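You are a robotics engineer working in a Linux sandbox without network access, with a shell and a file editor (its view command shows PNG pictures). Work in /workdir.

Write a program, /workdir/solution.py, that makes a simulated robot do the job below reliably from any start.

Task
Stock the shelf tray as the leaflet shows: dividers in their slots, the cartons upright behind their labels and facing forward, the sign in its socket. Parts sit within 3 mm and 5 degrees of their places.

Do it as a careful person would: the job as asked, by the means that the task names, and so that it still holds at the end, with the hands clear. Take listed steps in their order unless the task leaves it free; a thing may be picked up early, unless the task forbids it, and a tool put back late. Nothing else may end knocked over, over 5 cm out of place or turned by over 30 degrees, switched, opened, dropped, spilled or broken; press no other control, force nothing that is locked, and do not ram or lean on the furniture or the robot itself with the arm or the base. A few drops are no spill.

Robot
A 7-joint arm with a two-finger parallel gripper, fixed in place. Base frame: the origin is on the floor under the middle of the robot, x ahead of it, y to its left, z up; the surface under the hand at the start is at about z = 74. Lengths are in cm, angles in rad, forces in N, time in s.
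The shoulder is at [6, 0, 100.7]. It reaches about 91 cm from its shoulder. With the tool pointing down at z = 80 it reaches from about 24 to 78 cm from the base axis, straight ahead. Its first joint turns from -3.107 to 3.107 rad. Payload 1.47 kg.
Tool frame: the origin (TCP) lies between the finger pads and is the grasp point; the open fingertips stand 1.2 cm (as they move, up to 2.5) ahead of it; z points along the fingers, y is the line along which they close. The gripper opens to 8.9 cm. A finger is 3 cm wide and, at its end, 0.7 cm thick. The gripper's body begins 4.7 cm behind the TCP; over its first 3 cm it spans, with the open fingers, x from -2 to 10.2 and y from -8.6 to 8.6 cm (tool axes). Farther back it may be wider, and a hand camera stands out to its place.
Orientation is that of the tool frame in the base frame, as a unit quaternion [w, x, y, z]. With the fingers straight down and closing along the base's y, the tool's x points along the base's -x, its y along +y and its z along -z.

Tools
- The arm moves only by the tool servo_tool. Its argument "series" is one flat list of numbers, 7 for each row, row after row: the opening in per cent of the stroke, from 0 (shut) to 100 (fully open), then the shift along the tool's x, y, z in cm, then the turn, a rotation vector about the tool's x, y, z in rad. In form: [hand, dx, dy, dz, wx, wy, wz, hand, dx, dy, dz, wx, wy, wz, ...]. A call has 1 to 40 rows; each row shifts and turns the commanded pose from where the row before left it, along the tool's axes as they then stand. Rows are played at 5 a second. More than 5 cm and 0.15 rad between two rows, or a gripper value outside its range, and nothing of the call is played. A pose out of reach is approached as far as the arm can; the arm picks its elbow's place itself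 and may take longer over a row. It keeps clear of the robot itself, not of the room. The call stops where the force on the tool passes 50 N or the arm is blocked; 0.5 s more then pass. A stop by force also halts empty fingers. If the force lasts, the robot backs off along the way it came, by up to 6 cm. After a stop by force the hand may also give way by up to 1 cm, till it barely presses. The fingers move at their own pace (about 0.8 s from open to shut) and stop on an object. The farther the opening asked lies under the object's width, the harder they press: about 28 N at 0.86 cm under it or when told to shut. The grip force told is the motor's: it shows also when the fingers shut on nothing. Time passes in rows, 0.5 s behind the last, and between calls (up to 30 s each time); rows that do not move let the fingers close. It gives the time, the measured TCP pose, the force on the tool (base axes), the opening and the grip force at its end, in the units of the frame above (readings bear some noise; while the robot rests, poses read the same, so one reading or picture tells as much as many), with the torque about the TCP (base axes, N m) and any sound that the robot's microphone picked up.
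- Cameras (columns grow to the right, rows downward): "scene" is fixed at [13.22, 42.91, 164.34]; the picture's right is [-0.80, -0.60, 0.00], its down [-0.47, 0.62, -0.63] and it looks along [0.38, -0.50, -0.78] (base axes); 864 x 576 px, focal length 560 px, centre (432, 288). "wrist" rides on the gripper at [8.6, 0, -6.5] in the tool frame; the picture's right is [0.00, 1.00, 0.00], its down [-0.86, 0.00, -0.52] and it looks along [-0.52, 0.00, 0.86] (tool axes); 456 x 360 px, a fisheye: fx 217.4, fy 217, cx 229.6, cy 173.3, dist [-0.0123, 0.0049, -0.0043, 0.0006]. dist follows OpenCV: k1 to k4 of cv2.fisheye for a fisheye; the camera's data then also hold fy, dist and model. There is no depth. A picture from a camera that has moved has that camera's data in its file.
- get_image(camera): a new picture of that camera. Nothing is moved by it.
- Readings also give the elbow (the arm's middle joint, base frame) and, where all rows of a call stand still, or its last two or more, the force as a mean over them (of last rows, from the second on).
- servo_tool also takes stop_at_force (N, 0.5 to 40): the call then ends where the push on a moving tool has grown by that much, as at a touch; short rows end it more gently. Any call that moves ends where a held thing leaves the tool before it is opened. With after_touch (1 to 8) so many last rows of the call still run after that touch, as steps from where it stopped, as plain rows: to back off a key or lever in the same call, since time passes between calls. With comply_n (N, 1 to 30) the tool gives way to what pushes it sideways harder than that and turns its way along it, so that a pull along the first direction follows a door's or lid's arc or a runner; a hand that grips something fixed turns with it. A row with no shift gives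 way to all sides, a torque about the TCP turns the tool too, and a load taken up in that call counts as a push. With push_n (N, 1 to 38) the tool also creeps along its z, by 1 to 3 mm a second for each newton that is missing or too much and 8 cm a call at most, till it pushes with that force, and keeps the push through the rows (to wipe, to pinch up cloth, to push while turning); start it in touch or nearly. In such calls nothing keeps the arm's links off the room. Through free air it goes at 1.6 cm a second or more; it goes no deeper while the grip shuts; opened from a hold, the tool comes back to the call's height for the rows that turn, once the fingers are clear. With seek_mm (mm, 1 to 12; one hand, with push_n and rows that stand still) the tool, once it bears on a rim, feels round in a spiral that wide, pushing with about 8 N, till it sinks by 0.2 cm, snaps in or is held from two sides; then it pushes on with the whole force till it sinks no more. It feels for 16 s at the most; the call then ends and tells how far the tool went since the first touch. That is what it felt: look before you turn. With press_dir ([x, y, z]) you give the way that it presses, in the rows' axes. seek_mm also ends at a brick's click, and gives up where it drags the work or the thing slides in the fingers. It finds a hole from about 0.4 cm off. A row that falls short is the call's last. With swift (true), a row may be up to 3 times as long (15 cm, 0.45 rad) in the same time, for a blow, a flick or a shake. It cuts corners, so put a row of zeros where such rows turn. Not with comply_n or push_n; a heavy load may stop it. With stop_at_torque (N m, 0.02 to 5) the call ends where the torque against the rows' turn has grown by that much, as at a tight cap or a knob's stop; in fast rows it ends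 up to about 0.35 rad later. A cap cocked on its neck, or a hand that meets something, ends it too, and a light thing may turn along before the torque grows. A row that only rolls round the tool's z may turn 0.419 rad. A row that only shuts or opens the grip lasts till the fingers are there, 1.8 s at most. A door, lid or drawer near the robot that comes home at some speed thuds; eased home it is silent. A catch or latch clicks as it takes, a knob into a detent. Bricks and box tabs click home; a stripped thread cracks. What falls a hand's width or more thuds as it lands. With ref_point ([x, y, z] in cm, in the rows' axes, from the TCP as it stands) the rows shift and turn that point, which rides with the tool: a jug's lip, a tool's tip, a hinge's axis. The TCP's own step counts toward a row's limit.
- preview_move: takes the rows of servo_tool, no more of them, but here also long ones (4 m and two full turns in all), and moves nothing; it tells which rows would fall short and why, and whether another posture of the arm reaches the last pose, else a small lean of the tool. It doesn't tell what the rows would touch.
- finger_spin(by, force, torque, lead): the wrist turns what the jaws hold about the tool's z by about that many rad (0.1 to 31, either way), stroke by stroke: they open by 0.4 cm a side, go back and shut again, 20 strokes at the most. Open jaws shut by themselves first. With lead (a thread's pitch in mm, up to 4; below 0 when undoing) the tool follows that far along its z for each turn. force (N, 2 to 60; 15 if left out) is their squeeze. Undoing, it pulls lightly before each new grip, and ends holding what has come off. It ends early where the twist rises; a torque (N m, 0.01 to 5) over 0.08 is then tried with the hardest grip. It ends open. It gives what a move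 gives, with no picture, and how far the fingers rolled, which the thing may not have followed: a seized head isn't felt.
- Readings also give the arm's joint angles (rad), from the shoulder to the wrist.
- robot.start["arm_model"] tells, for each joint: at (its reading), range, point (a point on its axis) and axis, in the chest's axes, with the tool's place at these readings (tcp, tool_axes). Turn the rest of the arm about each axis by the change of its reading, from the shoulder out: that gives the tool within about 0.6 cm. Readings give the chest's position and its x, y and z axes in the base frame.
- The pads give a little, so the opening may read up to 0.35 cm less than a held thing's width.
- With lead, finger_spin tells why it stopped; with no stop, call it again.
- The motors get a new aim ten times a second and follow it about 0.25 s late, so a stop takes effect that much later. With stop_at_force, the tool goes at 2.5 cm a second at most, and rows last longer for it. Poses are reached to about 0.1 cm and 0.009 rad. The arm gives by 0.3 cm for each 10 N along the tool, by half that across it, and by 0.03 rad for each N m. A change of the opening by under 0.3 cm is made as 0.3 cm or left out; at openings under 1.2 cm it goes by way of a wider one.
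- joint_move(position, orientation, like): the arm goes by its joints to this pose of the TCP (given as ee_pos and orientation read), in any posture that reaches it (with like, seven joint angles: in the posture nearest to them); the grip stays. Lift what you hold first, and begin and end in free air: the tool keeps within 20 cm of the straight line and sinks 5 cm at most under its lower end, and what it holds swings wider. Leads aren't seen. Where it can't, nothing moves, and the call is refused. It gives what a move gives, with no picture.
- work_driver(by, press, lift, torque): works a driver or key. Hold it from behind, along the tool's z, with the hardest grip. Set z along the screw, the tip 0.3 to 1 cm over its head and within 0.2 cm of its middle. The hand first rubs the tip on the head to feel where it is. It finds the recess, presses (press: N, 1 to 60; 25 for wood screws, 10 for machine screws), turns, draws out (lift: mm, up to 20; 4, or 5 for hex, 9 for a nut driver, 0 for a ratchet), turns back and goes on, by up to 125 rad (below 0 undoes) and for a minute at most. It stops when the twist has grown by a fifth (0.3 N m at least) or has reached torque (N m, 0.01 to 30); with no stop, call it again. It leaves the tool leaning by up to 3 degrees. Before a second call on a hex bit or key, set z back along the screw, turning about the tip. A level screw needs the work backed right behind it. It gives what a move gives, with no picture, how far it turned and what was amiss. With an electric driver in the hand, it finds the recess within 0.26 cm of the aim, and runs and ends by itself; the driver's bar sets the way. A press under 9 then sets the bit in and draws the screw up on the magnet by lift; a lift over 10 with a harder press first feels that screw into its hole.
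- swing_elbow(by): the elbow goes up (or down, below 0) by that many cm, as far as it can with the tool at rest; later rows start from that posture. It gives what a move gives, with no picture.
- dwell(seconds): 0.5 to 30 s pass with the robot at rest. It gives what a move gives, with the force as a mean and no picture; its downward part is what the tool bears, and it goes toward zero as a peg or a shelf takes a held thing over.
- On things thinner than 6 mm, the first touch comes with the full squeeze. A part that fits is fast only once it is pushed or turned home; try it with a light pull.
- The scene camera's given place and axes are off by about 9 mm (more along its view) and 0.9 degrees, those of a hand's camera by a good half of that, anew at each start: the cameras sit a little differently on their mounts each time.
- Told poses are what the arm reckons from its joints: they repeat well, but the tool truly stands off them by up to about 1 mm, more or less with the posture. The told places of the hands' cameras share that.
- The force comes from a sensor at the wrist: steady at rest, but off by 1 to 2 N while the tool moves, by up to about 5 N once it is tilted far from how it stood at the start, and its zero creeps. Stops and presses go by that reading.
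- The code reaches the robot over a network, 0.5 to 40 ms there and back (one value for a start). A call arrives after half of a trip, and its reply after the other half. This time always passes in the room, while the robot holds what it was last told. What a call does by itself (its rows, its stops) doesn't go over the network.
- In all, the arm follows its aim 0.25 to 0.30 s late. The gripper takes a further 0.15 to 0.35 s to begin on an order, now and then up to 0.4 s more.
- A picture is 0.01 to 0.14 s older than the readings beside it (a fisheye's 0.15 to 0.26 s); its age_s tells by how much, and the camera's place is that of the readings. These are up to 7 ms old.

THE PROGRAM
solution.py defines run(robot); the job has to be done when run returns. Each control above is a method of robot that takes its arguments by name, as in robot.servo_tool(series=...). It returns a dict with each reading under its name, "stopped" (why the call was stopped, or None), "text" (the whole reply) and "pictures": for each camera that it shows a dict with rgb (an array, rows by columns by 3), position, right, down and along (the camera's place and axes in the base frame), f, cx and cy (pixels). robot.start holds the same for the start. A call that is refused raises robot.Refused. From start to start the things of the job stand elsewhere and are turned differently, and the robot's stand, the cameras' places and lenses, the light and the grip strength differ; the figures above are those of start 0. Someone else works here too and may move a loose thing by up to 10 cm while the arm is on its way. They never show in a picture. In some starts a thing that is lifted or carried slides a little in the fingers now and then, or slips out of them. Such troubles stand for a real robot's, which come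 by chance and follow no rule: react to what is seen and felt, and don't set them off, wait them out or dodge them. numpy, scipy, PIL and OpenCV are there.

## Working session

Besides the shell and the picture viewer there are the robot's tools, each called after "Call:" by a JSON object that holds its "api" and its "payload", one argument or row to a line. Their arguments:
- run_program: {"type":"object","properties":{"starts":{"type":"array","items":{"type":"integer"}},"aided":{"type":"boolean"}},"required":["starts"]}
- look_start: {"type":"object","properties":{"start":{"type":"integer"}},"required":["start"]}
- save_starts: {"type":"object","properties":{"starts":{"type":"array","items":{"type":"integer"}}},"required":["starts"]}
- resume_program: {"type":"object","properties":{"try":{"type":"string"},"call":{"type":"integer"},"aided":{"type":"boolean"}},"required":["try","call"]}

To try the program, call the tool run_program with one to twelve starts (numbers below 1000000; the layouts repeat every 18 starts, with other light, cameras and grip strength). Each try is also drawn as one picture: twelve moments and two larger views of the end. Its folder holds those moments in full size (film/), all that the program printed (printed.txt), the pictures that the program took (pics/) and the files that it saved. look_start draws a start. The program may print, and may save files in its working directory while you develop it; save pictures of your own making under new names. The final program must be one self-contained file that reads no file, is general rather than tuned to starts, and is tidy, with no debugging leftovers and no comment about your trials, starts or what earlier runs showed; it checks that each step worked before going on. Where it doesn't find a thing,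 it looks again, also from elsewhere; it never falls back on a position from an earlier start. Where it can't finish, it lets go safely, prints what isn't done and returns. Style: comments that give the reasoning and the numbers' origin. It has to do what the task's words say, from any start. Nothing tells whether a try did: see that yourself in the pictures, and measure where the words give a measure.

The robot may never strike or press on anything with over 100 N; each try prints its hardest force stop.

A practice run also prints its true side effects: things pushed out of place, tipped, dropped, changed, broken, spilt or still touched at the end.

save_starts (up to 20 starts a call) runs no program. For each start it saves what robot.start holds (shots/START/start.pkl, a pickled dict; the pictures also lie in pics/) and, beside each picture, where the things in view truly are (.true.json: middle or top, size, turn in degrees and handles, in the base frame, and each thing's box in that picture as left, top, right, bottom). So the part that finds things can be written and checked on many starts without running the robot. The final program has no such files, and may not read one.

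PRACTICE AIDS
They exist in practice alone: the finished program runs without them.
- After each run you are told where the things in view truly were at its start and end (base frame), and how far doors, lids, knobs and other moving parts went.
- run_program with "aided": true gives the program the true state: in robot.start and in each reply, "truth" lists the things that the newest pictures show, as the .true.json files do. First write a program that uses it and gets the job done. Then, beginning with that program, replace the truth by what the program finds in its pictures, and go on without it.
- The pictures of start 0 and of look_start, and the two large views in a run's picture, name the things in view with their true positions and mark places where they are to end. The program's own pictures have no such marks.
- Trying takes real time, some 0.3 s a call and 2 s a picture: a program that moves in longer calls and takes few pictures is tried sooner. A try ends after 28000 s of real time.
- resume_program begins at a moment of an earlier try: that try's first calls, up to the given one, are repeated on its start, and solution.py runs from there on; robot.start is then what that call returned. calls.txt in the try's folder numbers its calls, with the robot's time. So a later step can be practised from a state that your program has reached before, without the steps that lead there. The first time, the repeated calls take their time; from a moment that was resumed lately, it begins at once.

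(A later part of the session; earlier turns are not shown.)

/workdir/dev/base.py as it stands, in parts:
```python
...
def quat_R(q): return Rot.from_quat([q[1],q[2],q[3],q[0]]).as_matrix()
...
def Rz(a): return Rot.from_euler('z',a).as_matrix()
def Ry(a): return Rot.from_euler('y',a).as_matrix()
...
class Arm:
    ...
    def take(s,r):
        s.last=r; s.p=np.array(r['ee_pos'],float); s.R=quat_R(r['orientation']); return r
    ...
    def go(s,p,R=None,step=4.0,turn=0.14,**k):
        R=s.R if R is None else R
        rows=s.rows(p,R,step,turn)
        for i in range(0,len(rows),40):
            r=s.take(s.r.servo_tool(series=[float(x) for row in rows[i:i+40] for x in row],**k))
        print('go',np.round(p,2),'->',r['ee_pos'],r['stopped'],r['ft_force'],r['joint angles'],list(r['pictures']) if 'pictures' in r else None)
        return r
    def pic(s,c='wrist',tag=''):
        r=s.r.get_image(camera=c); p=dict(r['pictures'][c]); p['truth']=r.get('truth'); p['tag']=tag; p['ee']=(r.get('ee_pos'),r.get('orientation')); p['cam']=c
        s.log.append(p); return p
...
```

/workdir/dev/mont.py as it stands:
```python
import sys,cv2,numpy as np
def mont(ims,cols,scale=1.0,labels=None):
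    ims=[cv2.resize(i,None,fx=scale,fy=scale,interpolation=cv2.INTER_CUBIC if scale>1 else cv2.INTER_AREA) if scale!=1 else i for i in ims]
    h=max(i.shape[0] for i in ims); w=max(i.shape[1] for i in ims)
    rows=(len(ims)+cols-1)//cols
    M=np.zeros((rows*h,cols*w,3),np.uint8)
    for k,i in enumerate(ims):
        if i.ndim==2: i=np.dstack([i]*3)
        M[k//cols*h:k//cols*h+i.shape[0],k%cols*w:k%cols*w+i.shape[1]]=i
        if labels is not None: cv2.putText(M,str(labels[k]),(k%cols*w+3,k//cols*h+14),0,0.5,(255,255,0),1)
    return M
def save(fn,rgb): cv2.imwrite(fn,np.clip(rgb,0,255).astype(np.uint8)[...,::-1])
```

View /workdir/pics/a.png

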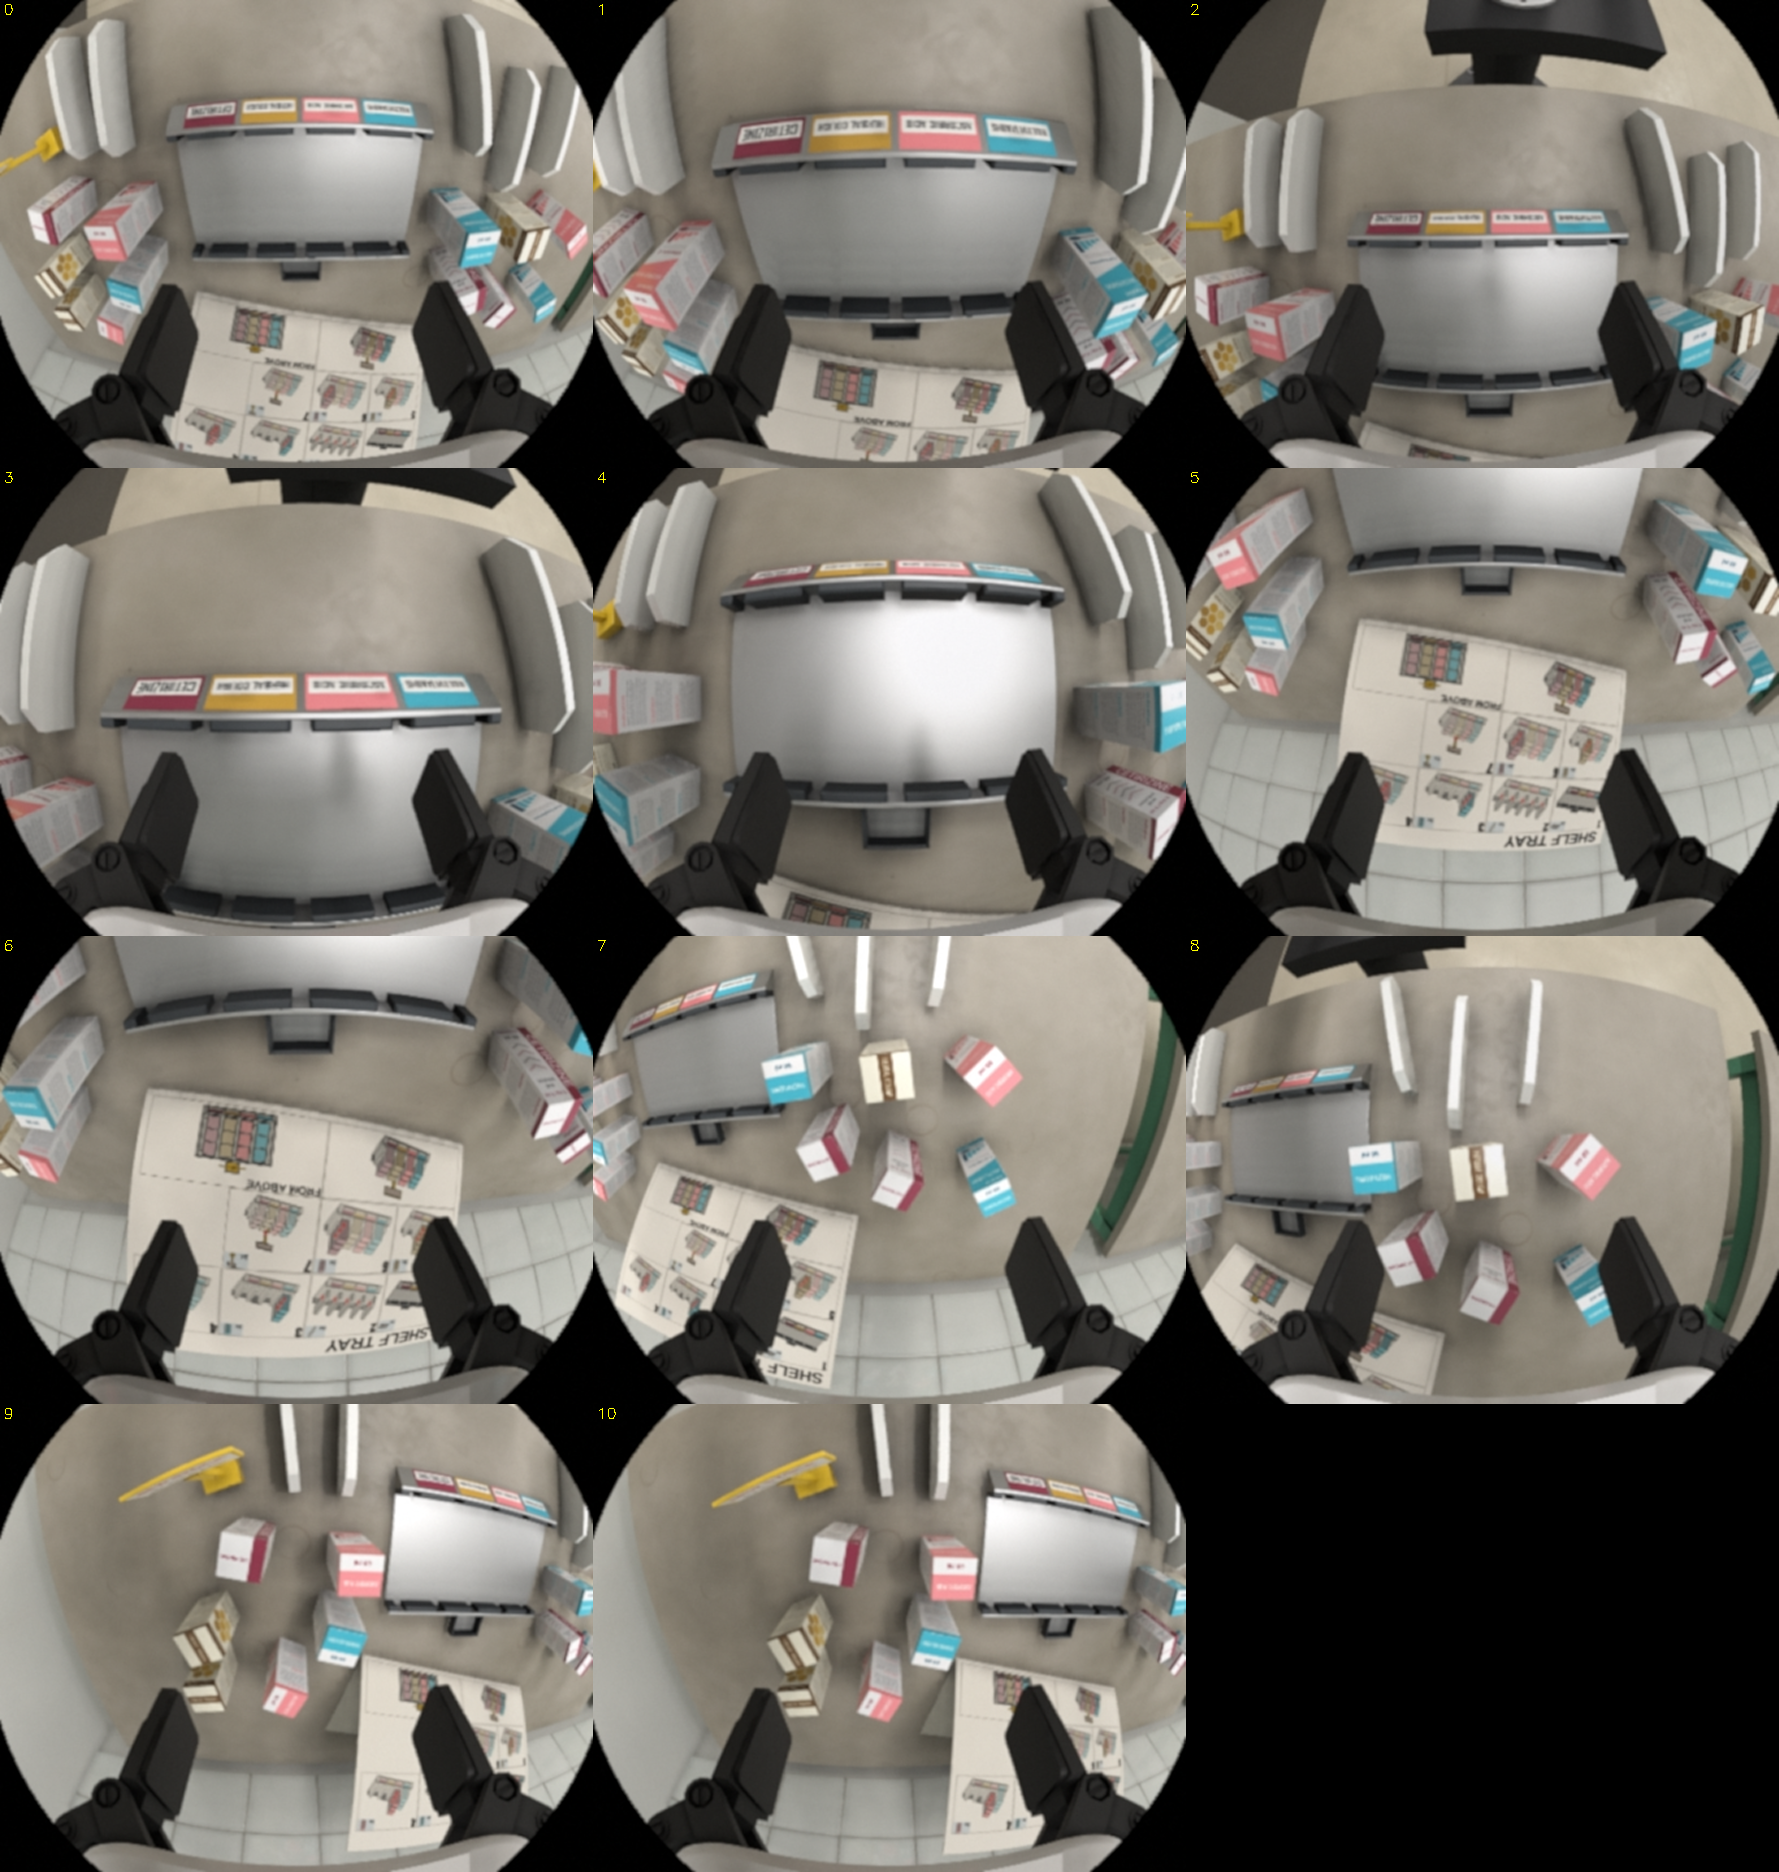

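```bash
cd /workdir
python3 -c "
import sys; sys.path.insert(0,'dev')
from mont import *; import pickle
ims=[pickle.load(open(f'shots/{i}/start.pkl','rb'))['pictures']['wrist'] for i in range(18)]
for i,p in enumerate(ims): print(i,p['f'],p['fy'],p['cx'],p['cy'],p['dist'],p['age_s'],p['rgb'].shape)
save('pics/a.png',mont([p['rgb'] for p in ims],5,0.8,range(20)))
"
```

```text
0 217.4 217.0 229.6 173.3 [-0.0123  0.0049 -0.0043  0.0006] 0.19 (360, 456, 3)
1 217.4 217.0 229.6 173.3 [-0.0123  0.0049 -0.0043  0.0006] 0.245 (360, 456, 3)
2 217.4 217.0 229.6 173.3 [-0.0123  0.0049 -0.0043  0.0006] 0.203 (360, 456, 3)
3 217.4 217.0 229.6 173.3 [-0.0123  0.0049 -0.0043  0.0006] 0.228 (360, 456, 3)
4 217.4 217.0 229.6 173.3 [-0.0123  0.0049 -0.0043  0.0006] 0.208 (360, 456, 3)
5 217.4 217.0 229.6 173.3 [-0.0123  0.0049 -0.0043  0.0006] 0.154 (360, 456, 3)
6 217.4 217.0 229.6 173.3 [-0.0123  0.0049 -0.0043  0.0006] 0.205 (360, 456, 3)
7 217.4 217.0 229.6 173.3 [-0.0123  0.0049 -0.0043  0.0006] 0.214 (360, 456, 3)
8 217.4 217.0 229.6 173.3 [-0.0123  0.0049 -0.0043  0.0006] 0.198 (360, 456, 3)
9 217.4 217.0 229.6 173.3 [-0.0123  0.0049 -0.0043  0.0006] 0.231 (360, 456, 3)
10 217.4 217.0 229.6 173.3 [-0.0123  0.0049 -0.0043  0.0006] 0.222 (360, 456, 3)
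11 217.4 217.0 229.6 173.3 [-0.0123  0.0049 -0.0043  0.0006] 0.233 (360, 456, 3)
12 217.4 217.0 229.6 173.3 [-0.0123  0.0049 -0.0043  0.0006] 0.236 (360, 456, 3)
13 217.4 217.0 229.6 173.3 [-0.0123  0.0049 -0.0043  0.0006] 0.221 (360, 456, 3)
14 217.4 217.0 229.6 173.3 [-0.0123  0.0049 -0.0043  0.0006] 0.197 (360, 456, 3)
15 217.4 217.0 229.6 173.3 [-0.0123  0.0049 -0.0043  0.0006] 0.207 (360, 456, 3)
16 217.4 217.0 229.6 173.3 [-0.0123  0.0049 -0.0043  0.0006] 0.222 (360, 456, 3)
17 217.4 217.0 229.6 173.3 [-0.0123  0.0049 -0.0043  0.0006] 0.207 (360, 456, 3)
```

View /workdir/pics/a.png

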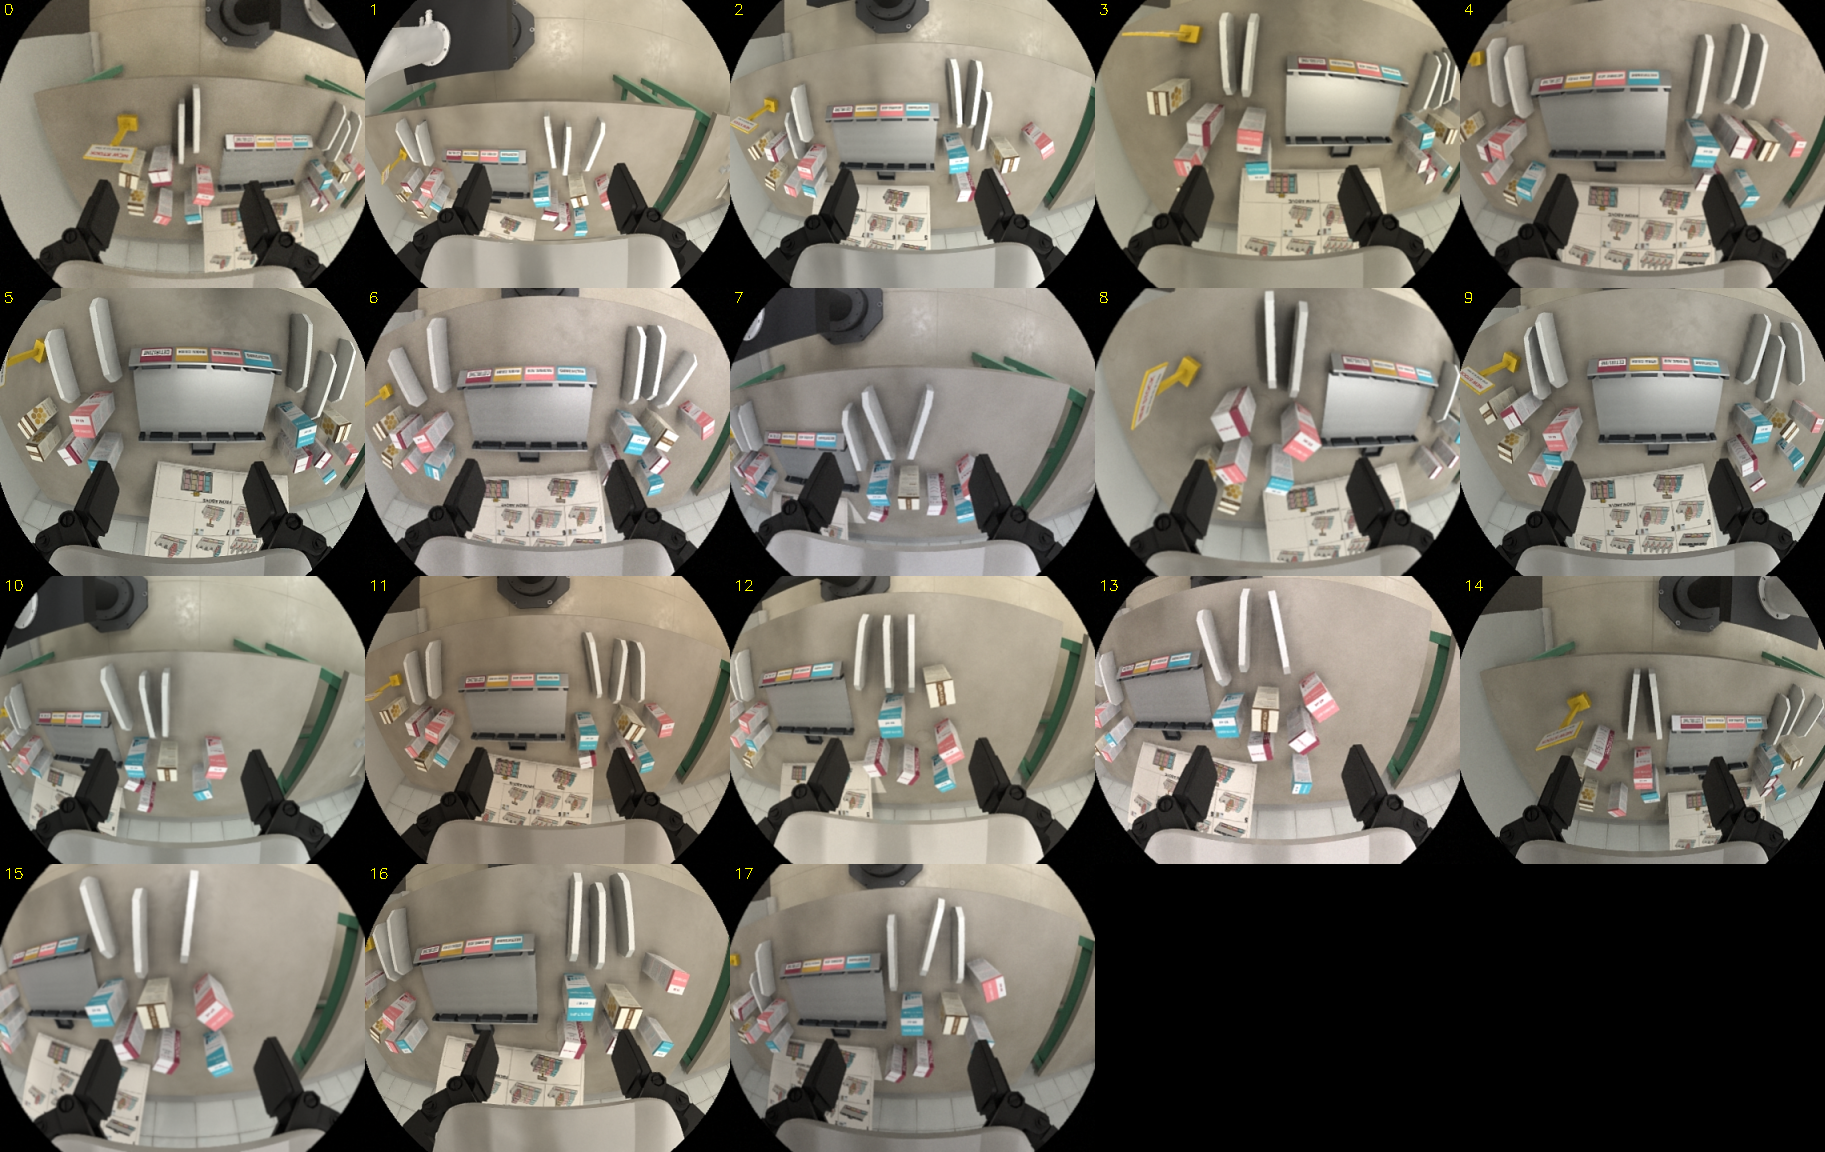

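```bash
cd /workdir; cat >> dev/base.py <<'E'
from scipy.optimize import least_squares
class Kin:
    def __init__(s,start):
        m=start['arm_model']; s.at=np.array(m['at']); s.rng=np.array(m['range']); s.pt=np.array(m['point']); s.ax=np.array(m['axis'])
        s.ax/=np.linalg.norm(s.ax,axis=1)[:,None]
        s.tcp=np.array(m['tcp']); s.R0=np.array(m['tool_axes']).T; s.c=np.array(start['chest position'])
    def fk(s,q):
        Rs=Rot.from_rotvec(s.ax*(np.array(q)-s.at)[:,None]).as_matrix()
        p,R=s.tcp,s.R0
        for i in range(6,-1,-1):
            p=Rs[i]@(p-s.pt[i])+s.pt[i]; R=Rs[i]@R
        return p+s.c,R
    def ik(s,p,R):
        best=None
        az=np.arctan2(p[1],p[0]-6); yaw=np.arctan2(R[1,0],R[0,0])
        j7=(az-yaw+np.pi)%(2*np.pi)-np.pi
        q0=np.array([az,0.3,0,1.6,0,1.2,np.clip(j7,-2.8,2.8)])
        def f(q):
            P,Q=s.fk(q)
            return np.r_[P-p,30*Rot.from_matrix(Q@R.T).as_rotvec(),0.02*q[2],0.02*q[4]]
        r=least_squares(f,q0,bounds=(s.rng[:,0]+[.1,.1,.1,.25,.1,.1,.15],s.rng[:,1]-.15))
        return r.x,np.linalg.norm(r.fun[:6])
def R_quat(R):
    x,y,z,w=Rot.from_matrix(R).as_quat(); return [float(w),float(x),float(y),float(z)]
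def hand(yaw,tilt=0):
    # yaw: heading of tool x (camera side); tilt>0: fingers swing toward the camera side
    return Rz(np.radians(yaw))@np.diag([1.,-1,-1])@Ry(np.radians(tilt))
def jm(a,k,p,R):
    q,e=k.ik(np.array(p,float),R)
    try:
        r=a.take(a.r.joint_move(position=[float(x) for x in p],orientation=R_quat(R),like=[float(x) for x in q]))
        print('jm',np.round(p,1),'ik',q.round(2),round(e,2),'->',r['ee_pos'],r['joint angles'],r['stopped'],r['t'])
    except a.r.Refused as ex: print('refused',p,ex)
def shot(a,tag=''):
    a.take(a.r.dwell(seconds=0.5)); p=a.pic(tag=tag); p['ee']=(a.last['ee_pos'],a.last['orientation']); p['q']=a.last['joint angles']; p['grip']=a.last['grip_width']; return p
CAM=np.array([8.6,0,-6.5])
E
python3 - <<'E'
import sys; sys.path.insert(0,'dev')
from base import *
for i in range(18):
    s=pickle.load(open(f'shots/{i}/start.pkl','rb')); p=s['pictures']['wrist']; R=quat_R(s['orientation'])
    print(i,(R.T@(p['position']-s['ee_pos'])).round(2),(R.T@p['along']).round(3),(R.T@p['right']).round(3))
s=pickle.load(open(f'shots/5/start.pkl','rb')); k=Kin(s)
print(k.fk(s['joint angles']),s['ee_pos'])
print(k.fk([0,0,0,np.pi/2,0,np.pi/2,0]))
for p,R in [((45,-5,95),hand(0)),((45,-5,95),hand(180)),((45,-5,95),hand(90,31)),((76.8,42.5,84),hand(15,30)),((76.8,42.5,84),hand(15,40)),((76.8,42.5,84),hand(15,50)),((76.8,42.5,97),hand(15,40)),((76,0,84),hand(0)),((74,0,97),hand(0))]:
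    q,e=k.ik(np.array(p),R); print(p,q.round(2),round(e,3))
E
```

```text
0 [ 8.54  0.12 -6.48] [-0.517 -0.     0.856] [0.001 1.    0.001]
1 [ 8.78  0.04 -6.49] [-0.518  0.     0.855] [0. 1. 0.]
2 [ 8.72 -0.05 -6.47] [-0.518  0.002  0.856] [ 0.002  1.    -0.001]
3 [ 8.59 -0.08 -6.48] [-0.517 -0.     0.856] [0.    1.    0.001]
4 [ 8.7   0.12 -6.47] [-0.517 -0.     0.856] [0.001 1.    0.001]
5 [ 8.52 -0.06 -6.46] [-0.517  0.     0.856] [0.001 1.    0.   ]
6 [ 8.75 -0.04 -6.49] [-0.517 -0.002  0.856] [-0.002  1.     0.001]
7 [ 8.61  0.15 -6.47] [-0.517  0.001  0.856] [ 0.     1.    -0.001]
8 [ 8.57  0.13 -6.46] [-0.516 -0.001  0.856] [-0.     1.     0.002]
9 [ 8.72 -0.1  -6.47] [-0.517 -0.001  0.856] [-0.     1.     0.001]
10 [ 8.56 -0.08 -6.48] [-0.517  0.     0.856] [0. 1. 0.]
11 [ 8.77  0.03 -6.44] [-0.517 -0.001  0.856] [0.    1.    0.001]
12 [ 8.92 -0.03 -6.2 ] [-0.518 -0.     0.855] [-0.001  1.    -0.   ]
13 [ 8.51  0.11 -6.48] [-0.517 -0.001  0.856] [-0.002  1.    -0.   ]
14 [ 8.62 -0.13 -6.46] [-0.517 -0.     0.856] [-0.001  1.    -0.   ]
15 [ 8.71  0.1  -6.45] [-0.517  0.001  0.856] [ 0.     1.    -0.001]
16 [ 8.46  0.06 -6.31] [-0.517 -0.001  0.856] [-0.002  1.     0.   ]
17 [ 8.77  0.07 -6.49] [-0.517 -0.001  0.856] [0.002 1.    0.002]
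(array([ 45.24066246,  -9.83504262, 101.2288917 ]), array([[-1.00000000e+00,  1.74518377e-04,  3.03539790e-04],
       [ 1.74596168e-04,  9.99999997e-01,  2.56198318e-04],
       [-3.03495078e-04,  2.56311306e-04, -9.99999941e-01]])) [45.25, -9.85, 101.25]
(array([5.30890205e+01, 2.54495161e-02, 1.13083197e+02]), array([[ 1.00000006e+00,  8.56101177e-05, -4.40793921e-05],
       [ 8.56132647e-05, -1.00000004e+00,  7.14173635e-05],
       [-4.40732797e-05, -7.13611388e-05, -1.00000002e+00]]))
(45, -5, 95) [-0.13 -0.23  0.    2.34 -0.    1.04 -0.13] 0.0
(45, -5, 95) [-0.61 -0.26  0.46  2.34  0.13  1.04  2.9 ] 0.0
(45, -5, 95) [-0.36 -0.09 -0.04  2.23  0.52  1.27 -2.19] 0.0
(76.8, 42.5, 84) [ 0.61  1.21 -0.11  0.71 -0.09  0.73  0.39] 0.0
(76.8, 42.5, 84) [ 0.69  1.08 -0.23  1.05 -0.13  0.36  0.5 ] 0.0
(76.8, 42.5, 84) [ 0.82  1.09 -0.43  1.21 -0.11  0.07  0.62] 0.0
(76.8, 42.5, 97) [ 0.67  0.92 -0.17  0.96 -0.15  0.61  0.44] 0.0
(76, 0, 84) [-0.    1.   -0.    0.9  -0.    1.25 -0.  ] 0.0
(74, 0, 97) [-0.    0.87 -0.    0.74 -0.    1.53 -0.  ] 0.0
```

```bash
cd /workdir; cat dev/base.py > solution.py; cat >> solution.py <<'E'
def run(robot):
    a=Arm(robot); k=Kin(robot.start)
    T=np.array([47.,-6,0])
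    for yaw in (0,90,-90,150):
        R=hand(yaw); d=R[:,0]
        jm(a,k,T+[0,0,100],R); shot(a,f'high{yaw}')
        a.go(T+[0,0,88],R); shot(a,f'mid{yaw}')
        pts={0:[(-14,-5),(-14,5),(-4,0),(0,-5),(0,5),(5,0)],90:[(-7,-7),(6,-7),(-7,3),(7,-3),(10,-7)],-90:[(-7,7),(6,7),(-7,-3),(7,3)],150:[(-7,0),(0,0),(6,0)]}[yaw]
        for x,y in pts:
            a.go(T+[x,y,82.5],R); shot(a,f'low{yaw}')
        a.go(T+[0,0,100],R)
    # leaflet
    R=hand(180,-25)
    jm(a,k,[52,-8,100],R)
    for p in ([60,-14,92],[63,-14,88],[63,0,89],[66,-10,96],[68,0,100],[68,-12,101]):
        a.go(p,R); shot(a,'leaf')
    a.go([50,-8,105],R)
    for yaw,p in ((0,[35,-45,100]),(90,[37,-42,98]),(-90,[37,-48,98]),(-170,[40,-45,98]),(-170,[33,-45,98]),(0,[42,-45,98])):
        jm(a,k,np.array(p)+[0,0,5],hand(yaw)); a.go(p,hand(yaw)); shot(a,'sign'); a.go(np.array(p)+[0,0,5],hand(yaw))
    for yaw,p in ((0,[53,27,92]),(90,[53,27,92]),(-90,[53,27,92]),(170,[53,27,92]),(0,[62,30,92]),(90,[62,34,92]),(-90,[62,20,92]),(170,[48,20,92]),(90,[40,18,92]),(-90,[40,18,92])):
        jm(a,k,np.array(p)+[0,0,10],hand(yaw)); a.go(p,hand(yaw)); shot(a,'cart'); a.go(np.array(p)+[0,0,10],hand(yaw))
    a.pic('scene')
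    a.save()
E
```

```text
(no output)
```

Call:
{"api": "run_program", "payload": {
  "starts": [5],
  "aided": true
}}

```text
start 5: the program ran to its end; ended at 214 s after 183 calls; force stops 0; side effects: none; picture: runs/004_start5/film.png
truly, at the start (base frame, cm): shelf divider middle [38.2, 13.6, 77.0], turned -85.0 degrees; shelf divider middle [44.7, 21.4, 77.0], turned -95.0 degrees; shelf divider middle [39.7, 27.9, 77.0], turned -97.0 degrees; shelf divider middle [37.1, -23.8, 77.0], turned -83.0 degrees; shelf divider middle [40.8, -35.1, 77.0], turned -83.0 degrees; multivitamin carton middle [61.4, -27.1, 79.5], turned 85.0 degrees; multivitamin carton middle [52.9, 14.4, 79.5], turned -75.0 degrees; multivitamin carton middle [68.0, 32.9, 79.5], turned 140.0 degrees; ascorbic acid carton middle [61.1, 38.7, 79.7], turned -90.0 degrees; ascorbic acid carton middle [73.3, -33.1, 79.7], turned -64.0 degrees; ascorbic acid carton middle [50.6, -27.2, 79.7], turned -93.0 degrees; cough syrup carton middle [52.6, 27.5, 79.3], turned 10.0 degrees; cough syrup carton middle [58.9, -46.9, 79.3], turned -94.0 degrees; cough syrup carton middle [51.5, -45.3, 79.3], turned -154.0 degrees; allergy syrup carton middle [60.8, 25.2, 79.3], turned -110.0 degrees; allergy syrup carton middle [58.6, -34.3, 79.3], turned -72.0 degrees
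truly, at the end (base frame, cm): shelf divider middle [38.2, 13.6, 77.0], turned -85.0 degrees; shelf divider middle [44.7, 21.4, 77.0], turned -95.0 degrees; shelf divider middle [39.7, 27.9, 77.0], turned -97.0 degrees; shelf divider middle [37.1, -23.8, 77.0], turned -83.0 degrees; multivitamin carton middle [61.4, -27.1, 79.5], turned 85.0 degrees; multivitamin carton middle [52.9, 14.4, 79.5], turned -75.0 degrees; multivitamin carton middle [68.0, 32.9, 79.5], turned 140.0 degrees; ascorbic acid carton middle [61.1, 38.7, 79.7], turned -90.0 degrees; ascorbic acid carton middle [73.3, -33.1, 79.7], turned -64.0 degrees; ascorbic acid carton middle [50.6, -27.2, 79.7], turned -93.0 degrees; cough syrup carton middle [52.6, 27.5, 79.3], turned 10.0 degrees; cough syrup carton middle [58.9, -46.9, 79.3], turned -94.0 degrees; cough syrup carton middle [51.5, -45.3, 79.3], turned -154.0 degrees; allergy syrup carton middle [60.8, 25.2, 79.3], turned -110.0 degrees; allergy syrup carton middle [58.6, -34.3, 79.3], turned -72.0 degrees; allergy syrup carton middle [60.9, 17.7, 79.3], turned -75.0 degrees
, 1.824, -0.016, 1.037, -2.435] []
go [ 53  27 102] -> [52.94, 27.02, 101.86] None [-0.5, 0.0, -0.7] [0.464, 0.223, 0.068, 1.614, -0.019, 1.309, -2.429] []
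jm [ 62  30 102] ik [ 0.49  0.61 -0.    1.04 -0.    1.49  0.49] 0.0 -> [62.03, 30.0, 102.05] [0.496, 0.618, -0.01, 1.028, 0.007, 1.497, 0.485] None 172.7
go [62 30 92] -> [62.04, 29.96, 92.0] None [-0.2, 0.0, -0.6] [0.497, 0.614, -0.009, 1.323, 0.003, 1.204, 0.496] []
go [ 62  30 102] -> [62.0, 29.96, 101.91] None [-0.7, 0.1, -0.5] [0.494, 0.613, -0.003, 1.038, 0.0, 1.491, 0.489] []
jm [ 62  34 102] ik [ 0.55  0.74 -0.    0.82 -0.    1.58 -1.03] 0.0 -> [62.05, 33.96, 102.01] [0.529, 0.749, 0.037, 0.813, -0.024, 1.581, -1.018] None 178.6
go [62 34 92] -> [61.91, 34.06, 91.88] None [-0.4, 0.0, -0.4] [0.518, 0.703, 0.045, 1.176, -0.03, 1.264, -1.009] []
go [ 62  34 102] -> [62.0, 33.98, 101.88] None [-0.7, 0.4, -0.9] [0.52, 0.744, 0.052, 0.824, -0.035, 1.574, -1.011] []
jm [ 62  20 102] ik [ 0.34  0.42 -0.    1.33 -0.    1.39  1.91] 0.0 -> [62.07, 20.0, 102.09] [0.384, 0.421, -0.058, 1.333, 0.026, 1.384, 1.899] None 186.1
go [62 20 92] -> [61.92, 19.97, 91.96] None [-0.4, 0.4, -0.5] [0.349, 0.457, -0.009, 1.567, 0.003, 1.121, 1.911] []
go [ 62  20 102] -> [61.99, 20.05, 101.89] None [-0.5, 0.0, -0.3] [0.353, 0.422, -0.012, 1.333, 0.005, 1.388, 1.911] []
jm [ 48  20 102] ik [ 0.44 -0.04  0.    1.94 -0.    1.25 -2.52] 0.0 -> [48.01, 20.04, 101.95] [0.295, -0.047, 0.145, 1.943, 0.01, 1.241, -2.531] None 196.1
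go [48 20 92] -> [47.97, 19.87, 92.04] None [-0.1, 0.5, -0.2] [0.295, 0.037, 0.148, 2.136, -0.01, 0.972, -2.517] []
go [ 48  20 102] -> [48.04, 19.96, 102.0] None [-0.6, 0.2, -0.2] [0.29, -0.044, 0.147, 1.936, 0.012, 1.248, -2.532] []
jm [ 40  18 102] ik [ 0.49 -0.31  0.    2.21 -0.    1.25 -1.08] 0.0 -> [39.99, 17.97, 102.04] [0.492, -0.316, -0.003, 2.21, -0.005, 1.248, -1.075] None 203.0
go [40 18 92] -> [39.94, 18.03, 91.99] None [-0.6, -0.2, 0.2] [0.49, -0.223, -0.003, 2.421, 0.003, 0.949, -1.089] []
go [ 40  18 102] -> [39.98, 17.99, 102.04] None [0.0, 0.2, -0.3] [0.485, -0.316, -0.002, 2.208, 0.003, 1.248, -1.086] []
jm [ 40  18 102] ik [ 0.49 -0.31  0.    2.21 -0.    1.25  2.06] 0.0 -> [40.01, 17.95, 102.02] [0.471, -0.316, 0.014, 2.21, 0.003, 1.246, 2.056] None 210.7
go [40 18 92] -> [39.95, 18.06, 92.06] None [0.0, 0.6, 0.4] [0.457, -0.223, 0.031, 2.416, 0.007, 0.955, 2.056] []
go [ 40  18 102] -> [39.98, 17.88, 101.97] None [-0.1, 0.6, -0.2] [0.442, -0.321, 0.033, 2.215, 0.019, 1.243, 2.04] []
```

```bash
cd /workdir; python3 -c "
import sys; sys.path.insert(0,'dev')
from mont import *; import pickle
L=pickle.load(open('runs/004_start5/log.pkl','rb'))
print([(i,p['tag']) for i,p in enumerate(L)])
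ids=[2,3,4,5,6,7,10,11,12,14,23,25]
save('pics/a.png',mont([L[i]['rgb'] for i in ids],4,1.0,ids))
ids=list(range(26,38))
save('pics/b.png',mont([L[i]['rgb'] for i in ids],4,1.0,ids))
"
```

```text
[(0, 'high0'), (1, 'mid0'), (2, 'low0'), (3, 'low0'), (4, 'low0'), (5, 'low0'), (6, 'low0'), (7, 'low0'), (8, 'high90'), (9, 'mid90'), (10, 'low90'), (11, 'low90'), (12, 'low90'), (13, 'low90'), (14, 'low90'), (15, 'high-90'), (16, 'mid-90'), (17, 'low-90'), (18, 'low-90'), (19, 'low-90'), (20, 'low-90'), (21, 'high150'), (22, 'mid150'), (23, 'low150'), (24, 'low150'), (25, 'low150'), (26, 'leaf'), (27, 'leaf'), (28, 'leaf'), (29, 'leaf'), (30, 'leaf'), (31, 'leaf'), (32, 'sign'), (33, 'sign'), (34, 'sign'), (35, 'sign'), (36, 'sign'), (37, 'sign'), (38, 'cart'), (39, 'cart'), (40, 'cart'), (41, 'cart'), (42, 'cart'), (43, 'cart'), (44, 'cart'), (45, 'cart'), (46, 'cart'), (47, 'cart'), (48, '')]
```

View /workdir/pics/a.png

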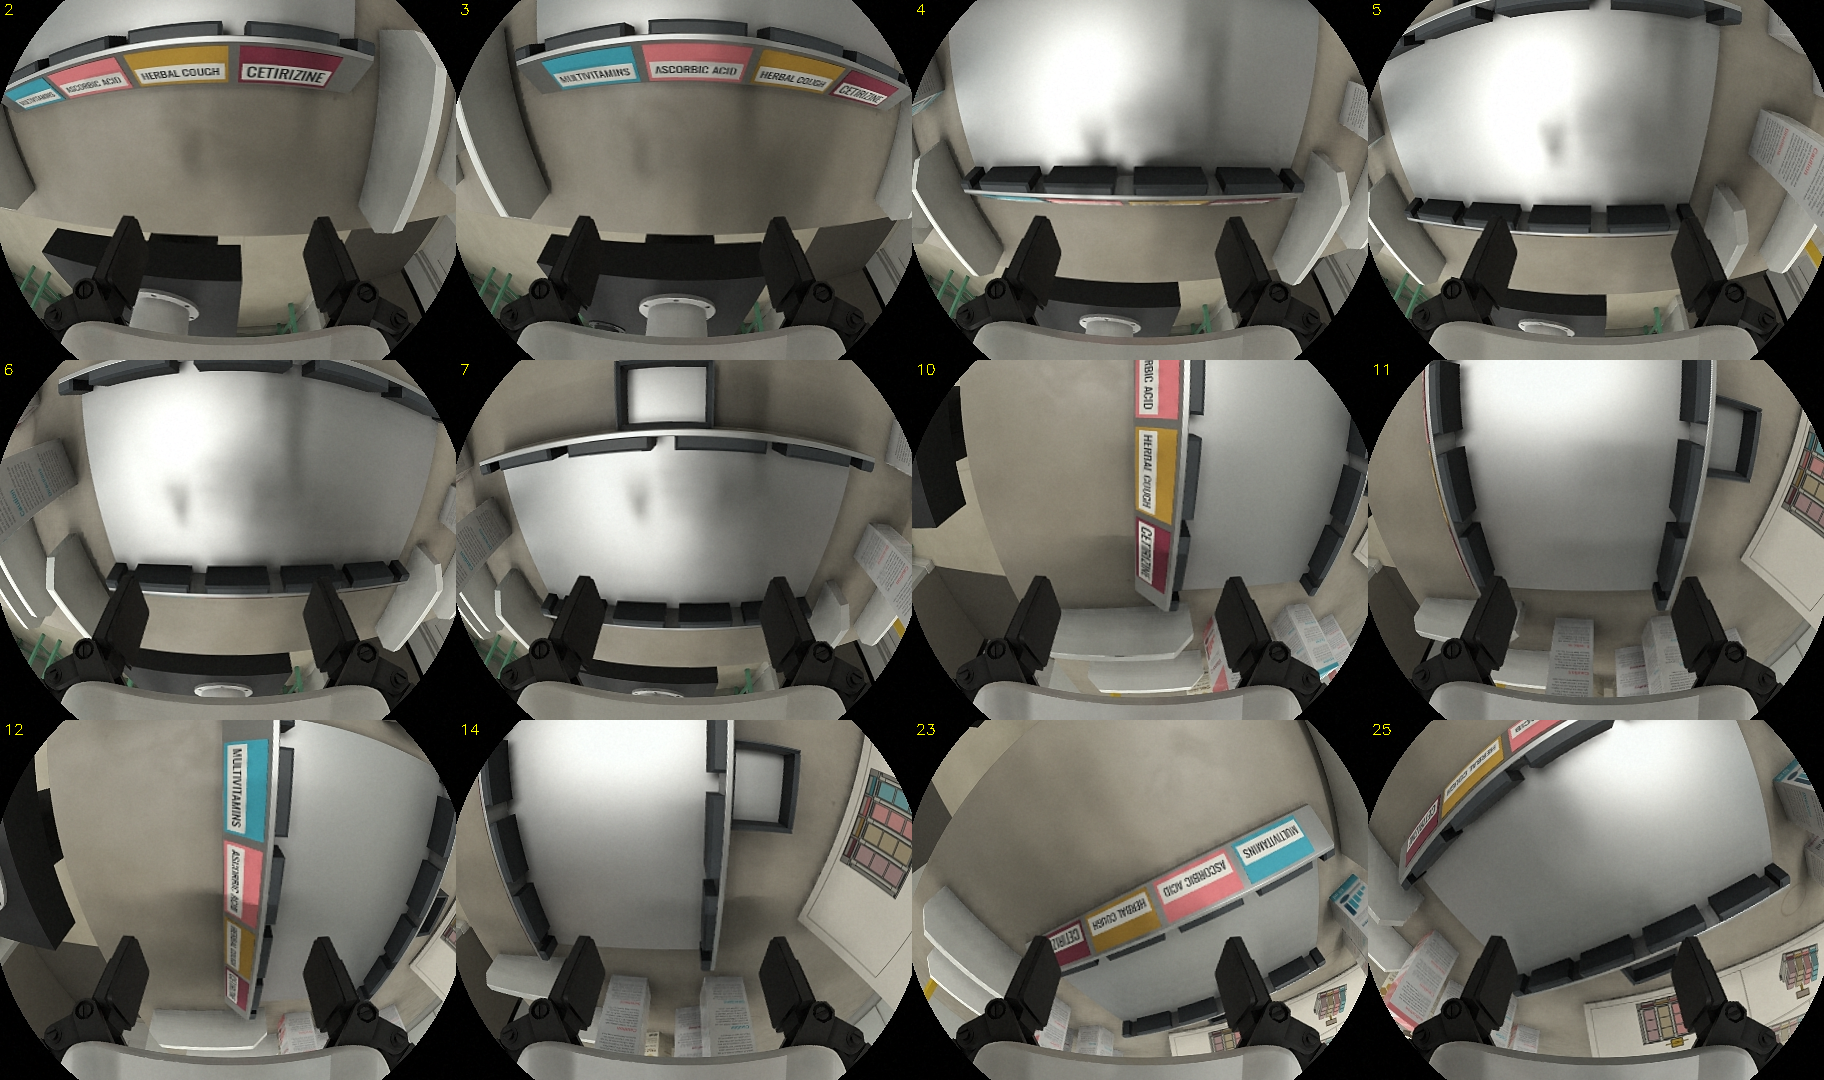

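View /workdir/pics/b.png

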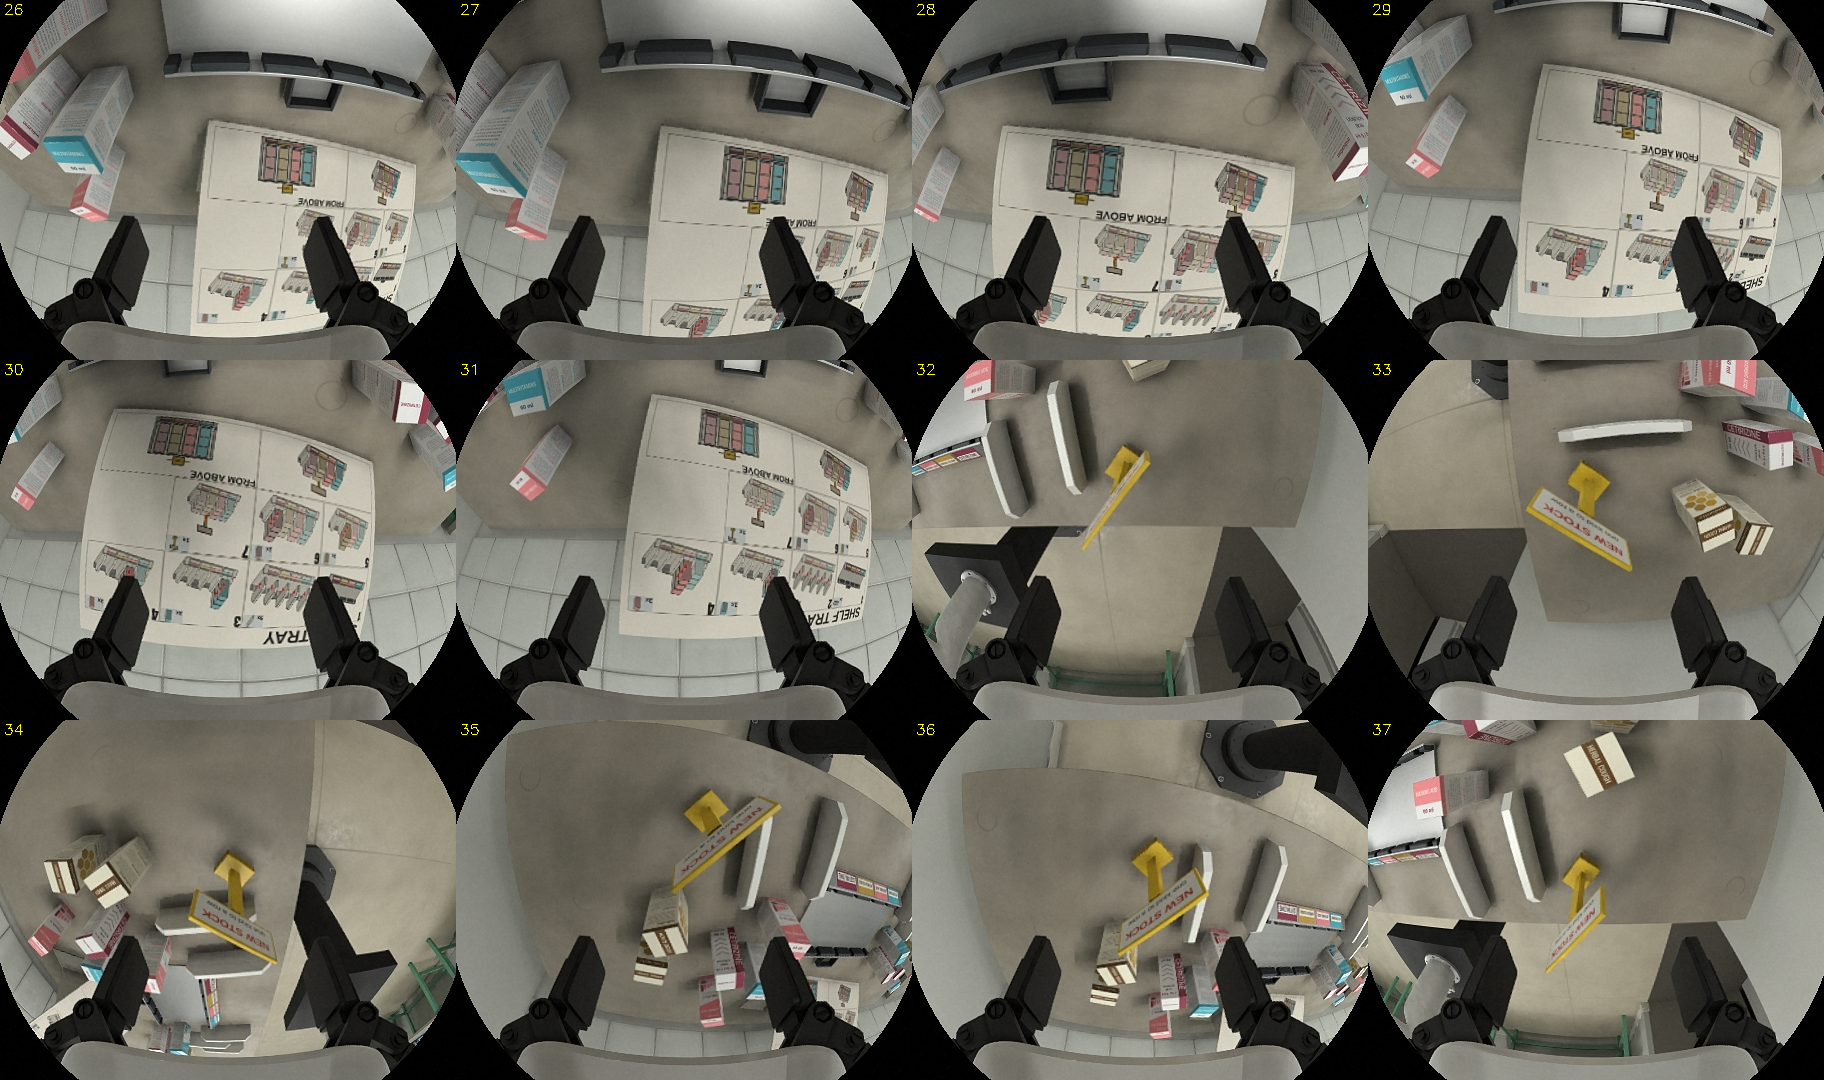

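```bash
cd /workdir; cat > dev/cam.py <<'E'
import numpy as np, cv2
from scipy.spatial.transform import Rotation as Rot
class Cam:
    def __init__(s,p,cal=np.zeros(6)):
        s.p=p; s.rgb=p['rgb']; s.R0=np.array([p['right'],p['down'],p['along']],float).T
        u,_,vt=np.linalg.svd(s.R0); s.R0=u@vt
        s.c0=np.array(p['position'],float); s.fish='dist' in p
        s.f=np.array([p['f'],p.get('fy',p['f'])]); s.pp=np.array([p['cx'],p['cy']]); s.k=p.get('dist'); s.set(cal)
    def set(s,cal):
        s.c=s.c0+s.R0@cal[:3]; s.R=s.R0@Rot.from_rotvec(cal[3:6]).as_matrix()
        s.dpp=cal[6:8] if len(cal)>6 else 0; s.fs=1+cal[8] if len(cal)>8 else 1
    def proj(s,X):
        Y=(X-s.c)@s.R
        if not s.fish: return Y[...,:2]/Y[...,2:]*s.f+s.pp
        r=np.hypot(Y[...,0],Y[...,1])+1e-9; t=np.arctan2(r,Y[...,2]); t2=t*t; k=s.k
        d=t*(1+t2*(k[0]+t2*(k[1]+t2*(k[2]+t2*k[3]))))
        return Y[...,:2]*(d/r)[...,None]*s.f*s.fs+s.pp+s.dpp
    def ray(s,uv):
        m=(np.asarray(uv,float)-s.pp-s.dpp)/s.f/s.fs
        if not s.fish: v=np.concatenate([m,np.ones_like(m[...,:1])],-1); v/=np.linalg.norm(v,axis=-1,keepdims=True); return v@s.R.T
        d=np.linalg.norm(m,axis=-1)+1e-9; t=d.copy(); k=s.k
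        for _ in range(6): t2=t*t; t=d/(1+t2*(k[0]+t2*(k[1]+t2*(k[2]+t2*k[3]))))
        return np.concatenate([m*(np.sin(t)/d)[...,None],np.cos(t)[...,None]],-1)@s.R.T
    def warp(s,X,interp=cv2.INTER_CUBIC):
        uv=s.proj(X).astype(np.float32); return cv2.remap(s.rgb,uv[...,0],uv[...,1],interp),uv
def grid(o,a,b,na,nb):
    return np.asarray(o)+np.arange(na)[None,:,None]*np.asarray(a)+np.arange(nb)[:,None,None]*np.asarray(b)
E
cat > dev/ba.py <<'E'
import sys; sys.path.insert(0,'dev')
from cam import *; import pickle
from scipy.optimize import least_squares
L=pickle.load(open(sys.argv[1]+'/log.pkl','rb')); C=[Cam(p) for p in L if p['cam']=='wrist']
sift=cv2.SIFT_create(contrastThreshold=0.02)
F=[]
for c in C:
    # virtual pinhole views looking down
    s=0.08*max(1,(c.c[2]-76)/18); n=700
    X=grid([c.c[0]+n/2*s,c.c[1]+n/2*s,76],[0,-s,0],[-s,0,0],n,n)
    im,uv=c.warp(X); ok=(np.linalg.norm(uv-c.pp,axis=-1)<215)&(uv[...,1]>4)&(uv[...,1]<315)&~((uv[...,1]>205)&(abs(abs(uv[...,0]-228)-135)<75))
    kp,d=sift.detectAndCompute(cv2.cvtColor(im,cv2.COLOR_RGB2GRAY),ok.astype(np.uint8))
    P=np.array([k.pt for k in kp])-0.25; sz=np.array([k.size for k in kp]); keep=sz<9
    W=np.c_[c.c[0]+n/2*s-P[:,1]*s,c.c[1]+n/2*s-P[:,0]*s,np.full(len(P),76)]
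    F.append((c.proj(W)[keep],d[keep]))
M=[]
bf=cv2.BFMatcher()
for i in range(len(C)):
    for j in range(i):
        if np.linalg.norm(C[i].c-C[j].c)>25: continue
        for a,b in bf.knnMatch(F[i][1],F[j][1],k=2):
            if a.distance<0.65*b.distance: M.append((i,j,*F[i][0][a.queryIdx],*F[j][0][a.trainIdx]))
M=np.array(M); I=M[:,0].astype(int); J=M[:,1].astype(int); print(len(M))
def res(cal,full=False):
    A=np.zeros((len(M),3));B=A.copy();ca=A.copy();cb=A.copy()
    for i,c in enumerate(C):
        c.set(cal); A[I==i]=c.ray(M[I==i,2:4]); B[J==i]=c.ray(M[J==i,4:6]); ca[I==i]=c.c; cb[J==i]=c.c
    t=cb-ca; t/=np.linalg.norm(t,axis=1)[:,None]
    e=np.sum(t*np.cross(A,B),1)/np.sqrt(np.sum(np.cross(t,A)**2,1)+np.sum(np.cross(t,B)**2,1))*217
    return e
for n in (6,9):
    cal=np.zeros(n)
    for fs in (3,1,0.4):
        r=least_squares(res,cal,loss='cauchy',f_scale=fs,x_scale=[1,1,1,.02,.02,.02,3,3,.02][:n]); cal=r.x
    print(cal.round(4),np.median(abs(r.fun)),r.cost)
    if n==6: np.save(sys.argv[1]+'/cal.npy',cal)
E
python3 dev/ba.py runs/004_start5
```

```text
7279
[ 0.2106 -0.0661  0.1883 -0.0134  0.0017 -0.0027] 17.57435536616379 3719.7667697507254
[ 2.031e-01 -6.440e-02  1.635e-01 -1.280e-02 -2.000e-04 -2.800e-03
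 -4.479e-01 -1.180e-01  9.000e-04] 17.558332432284292 3719.5447101010764
```

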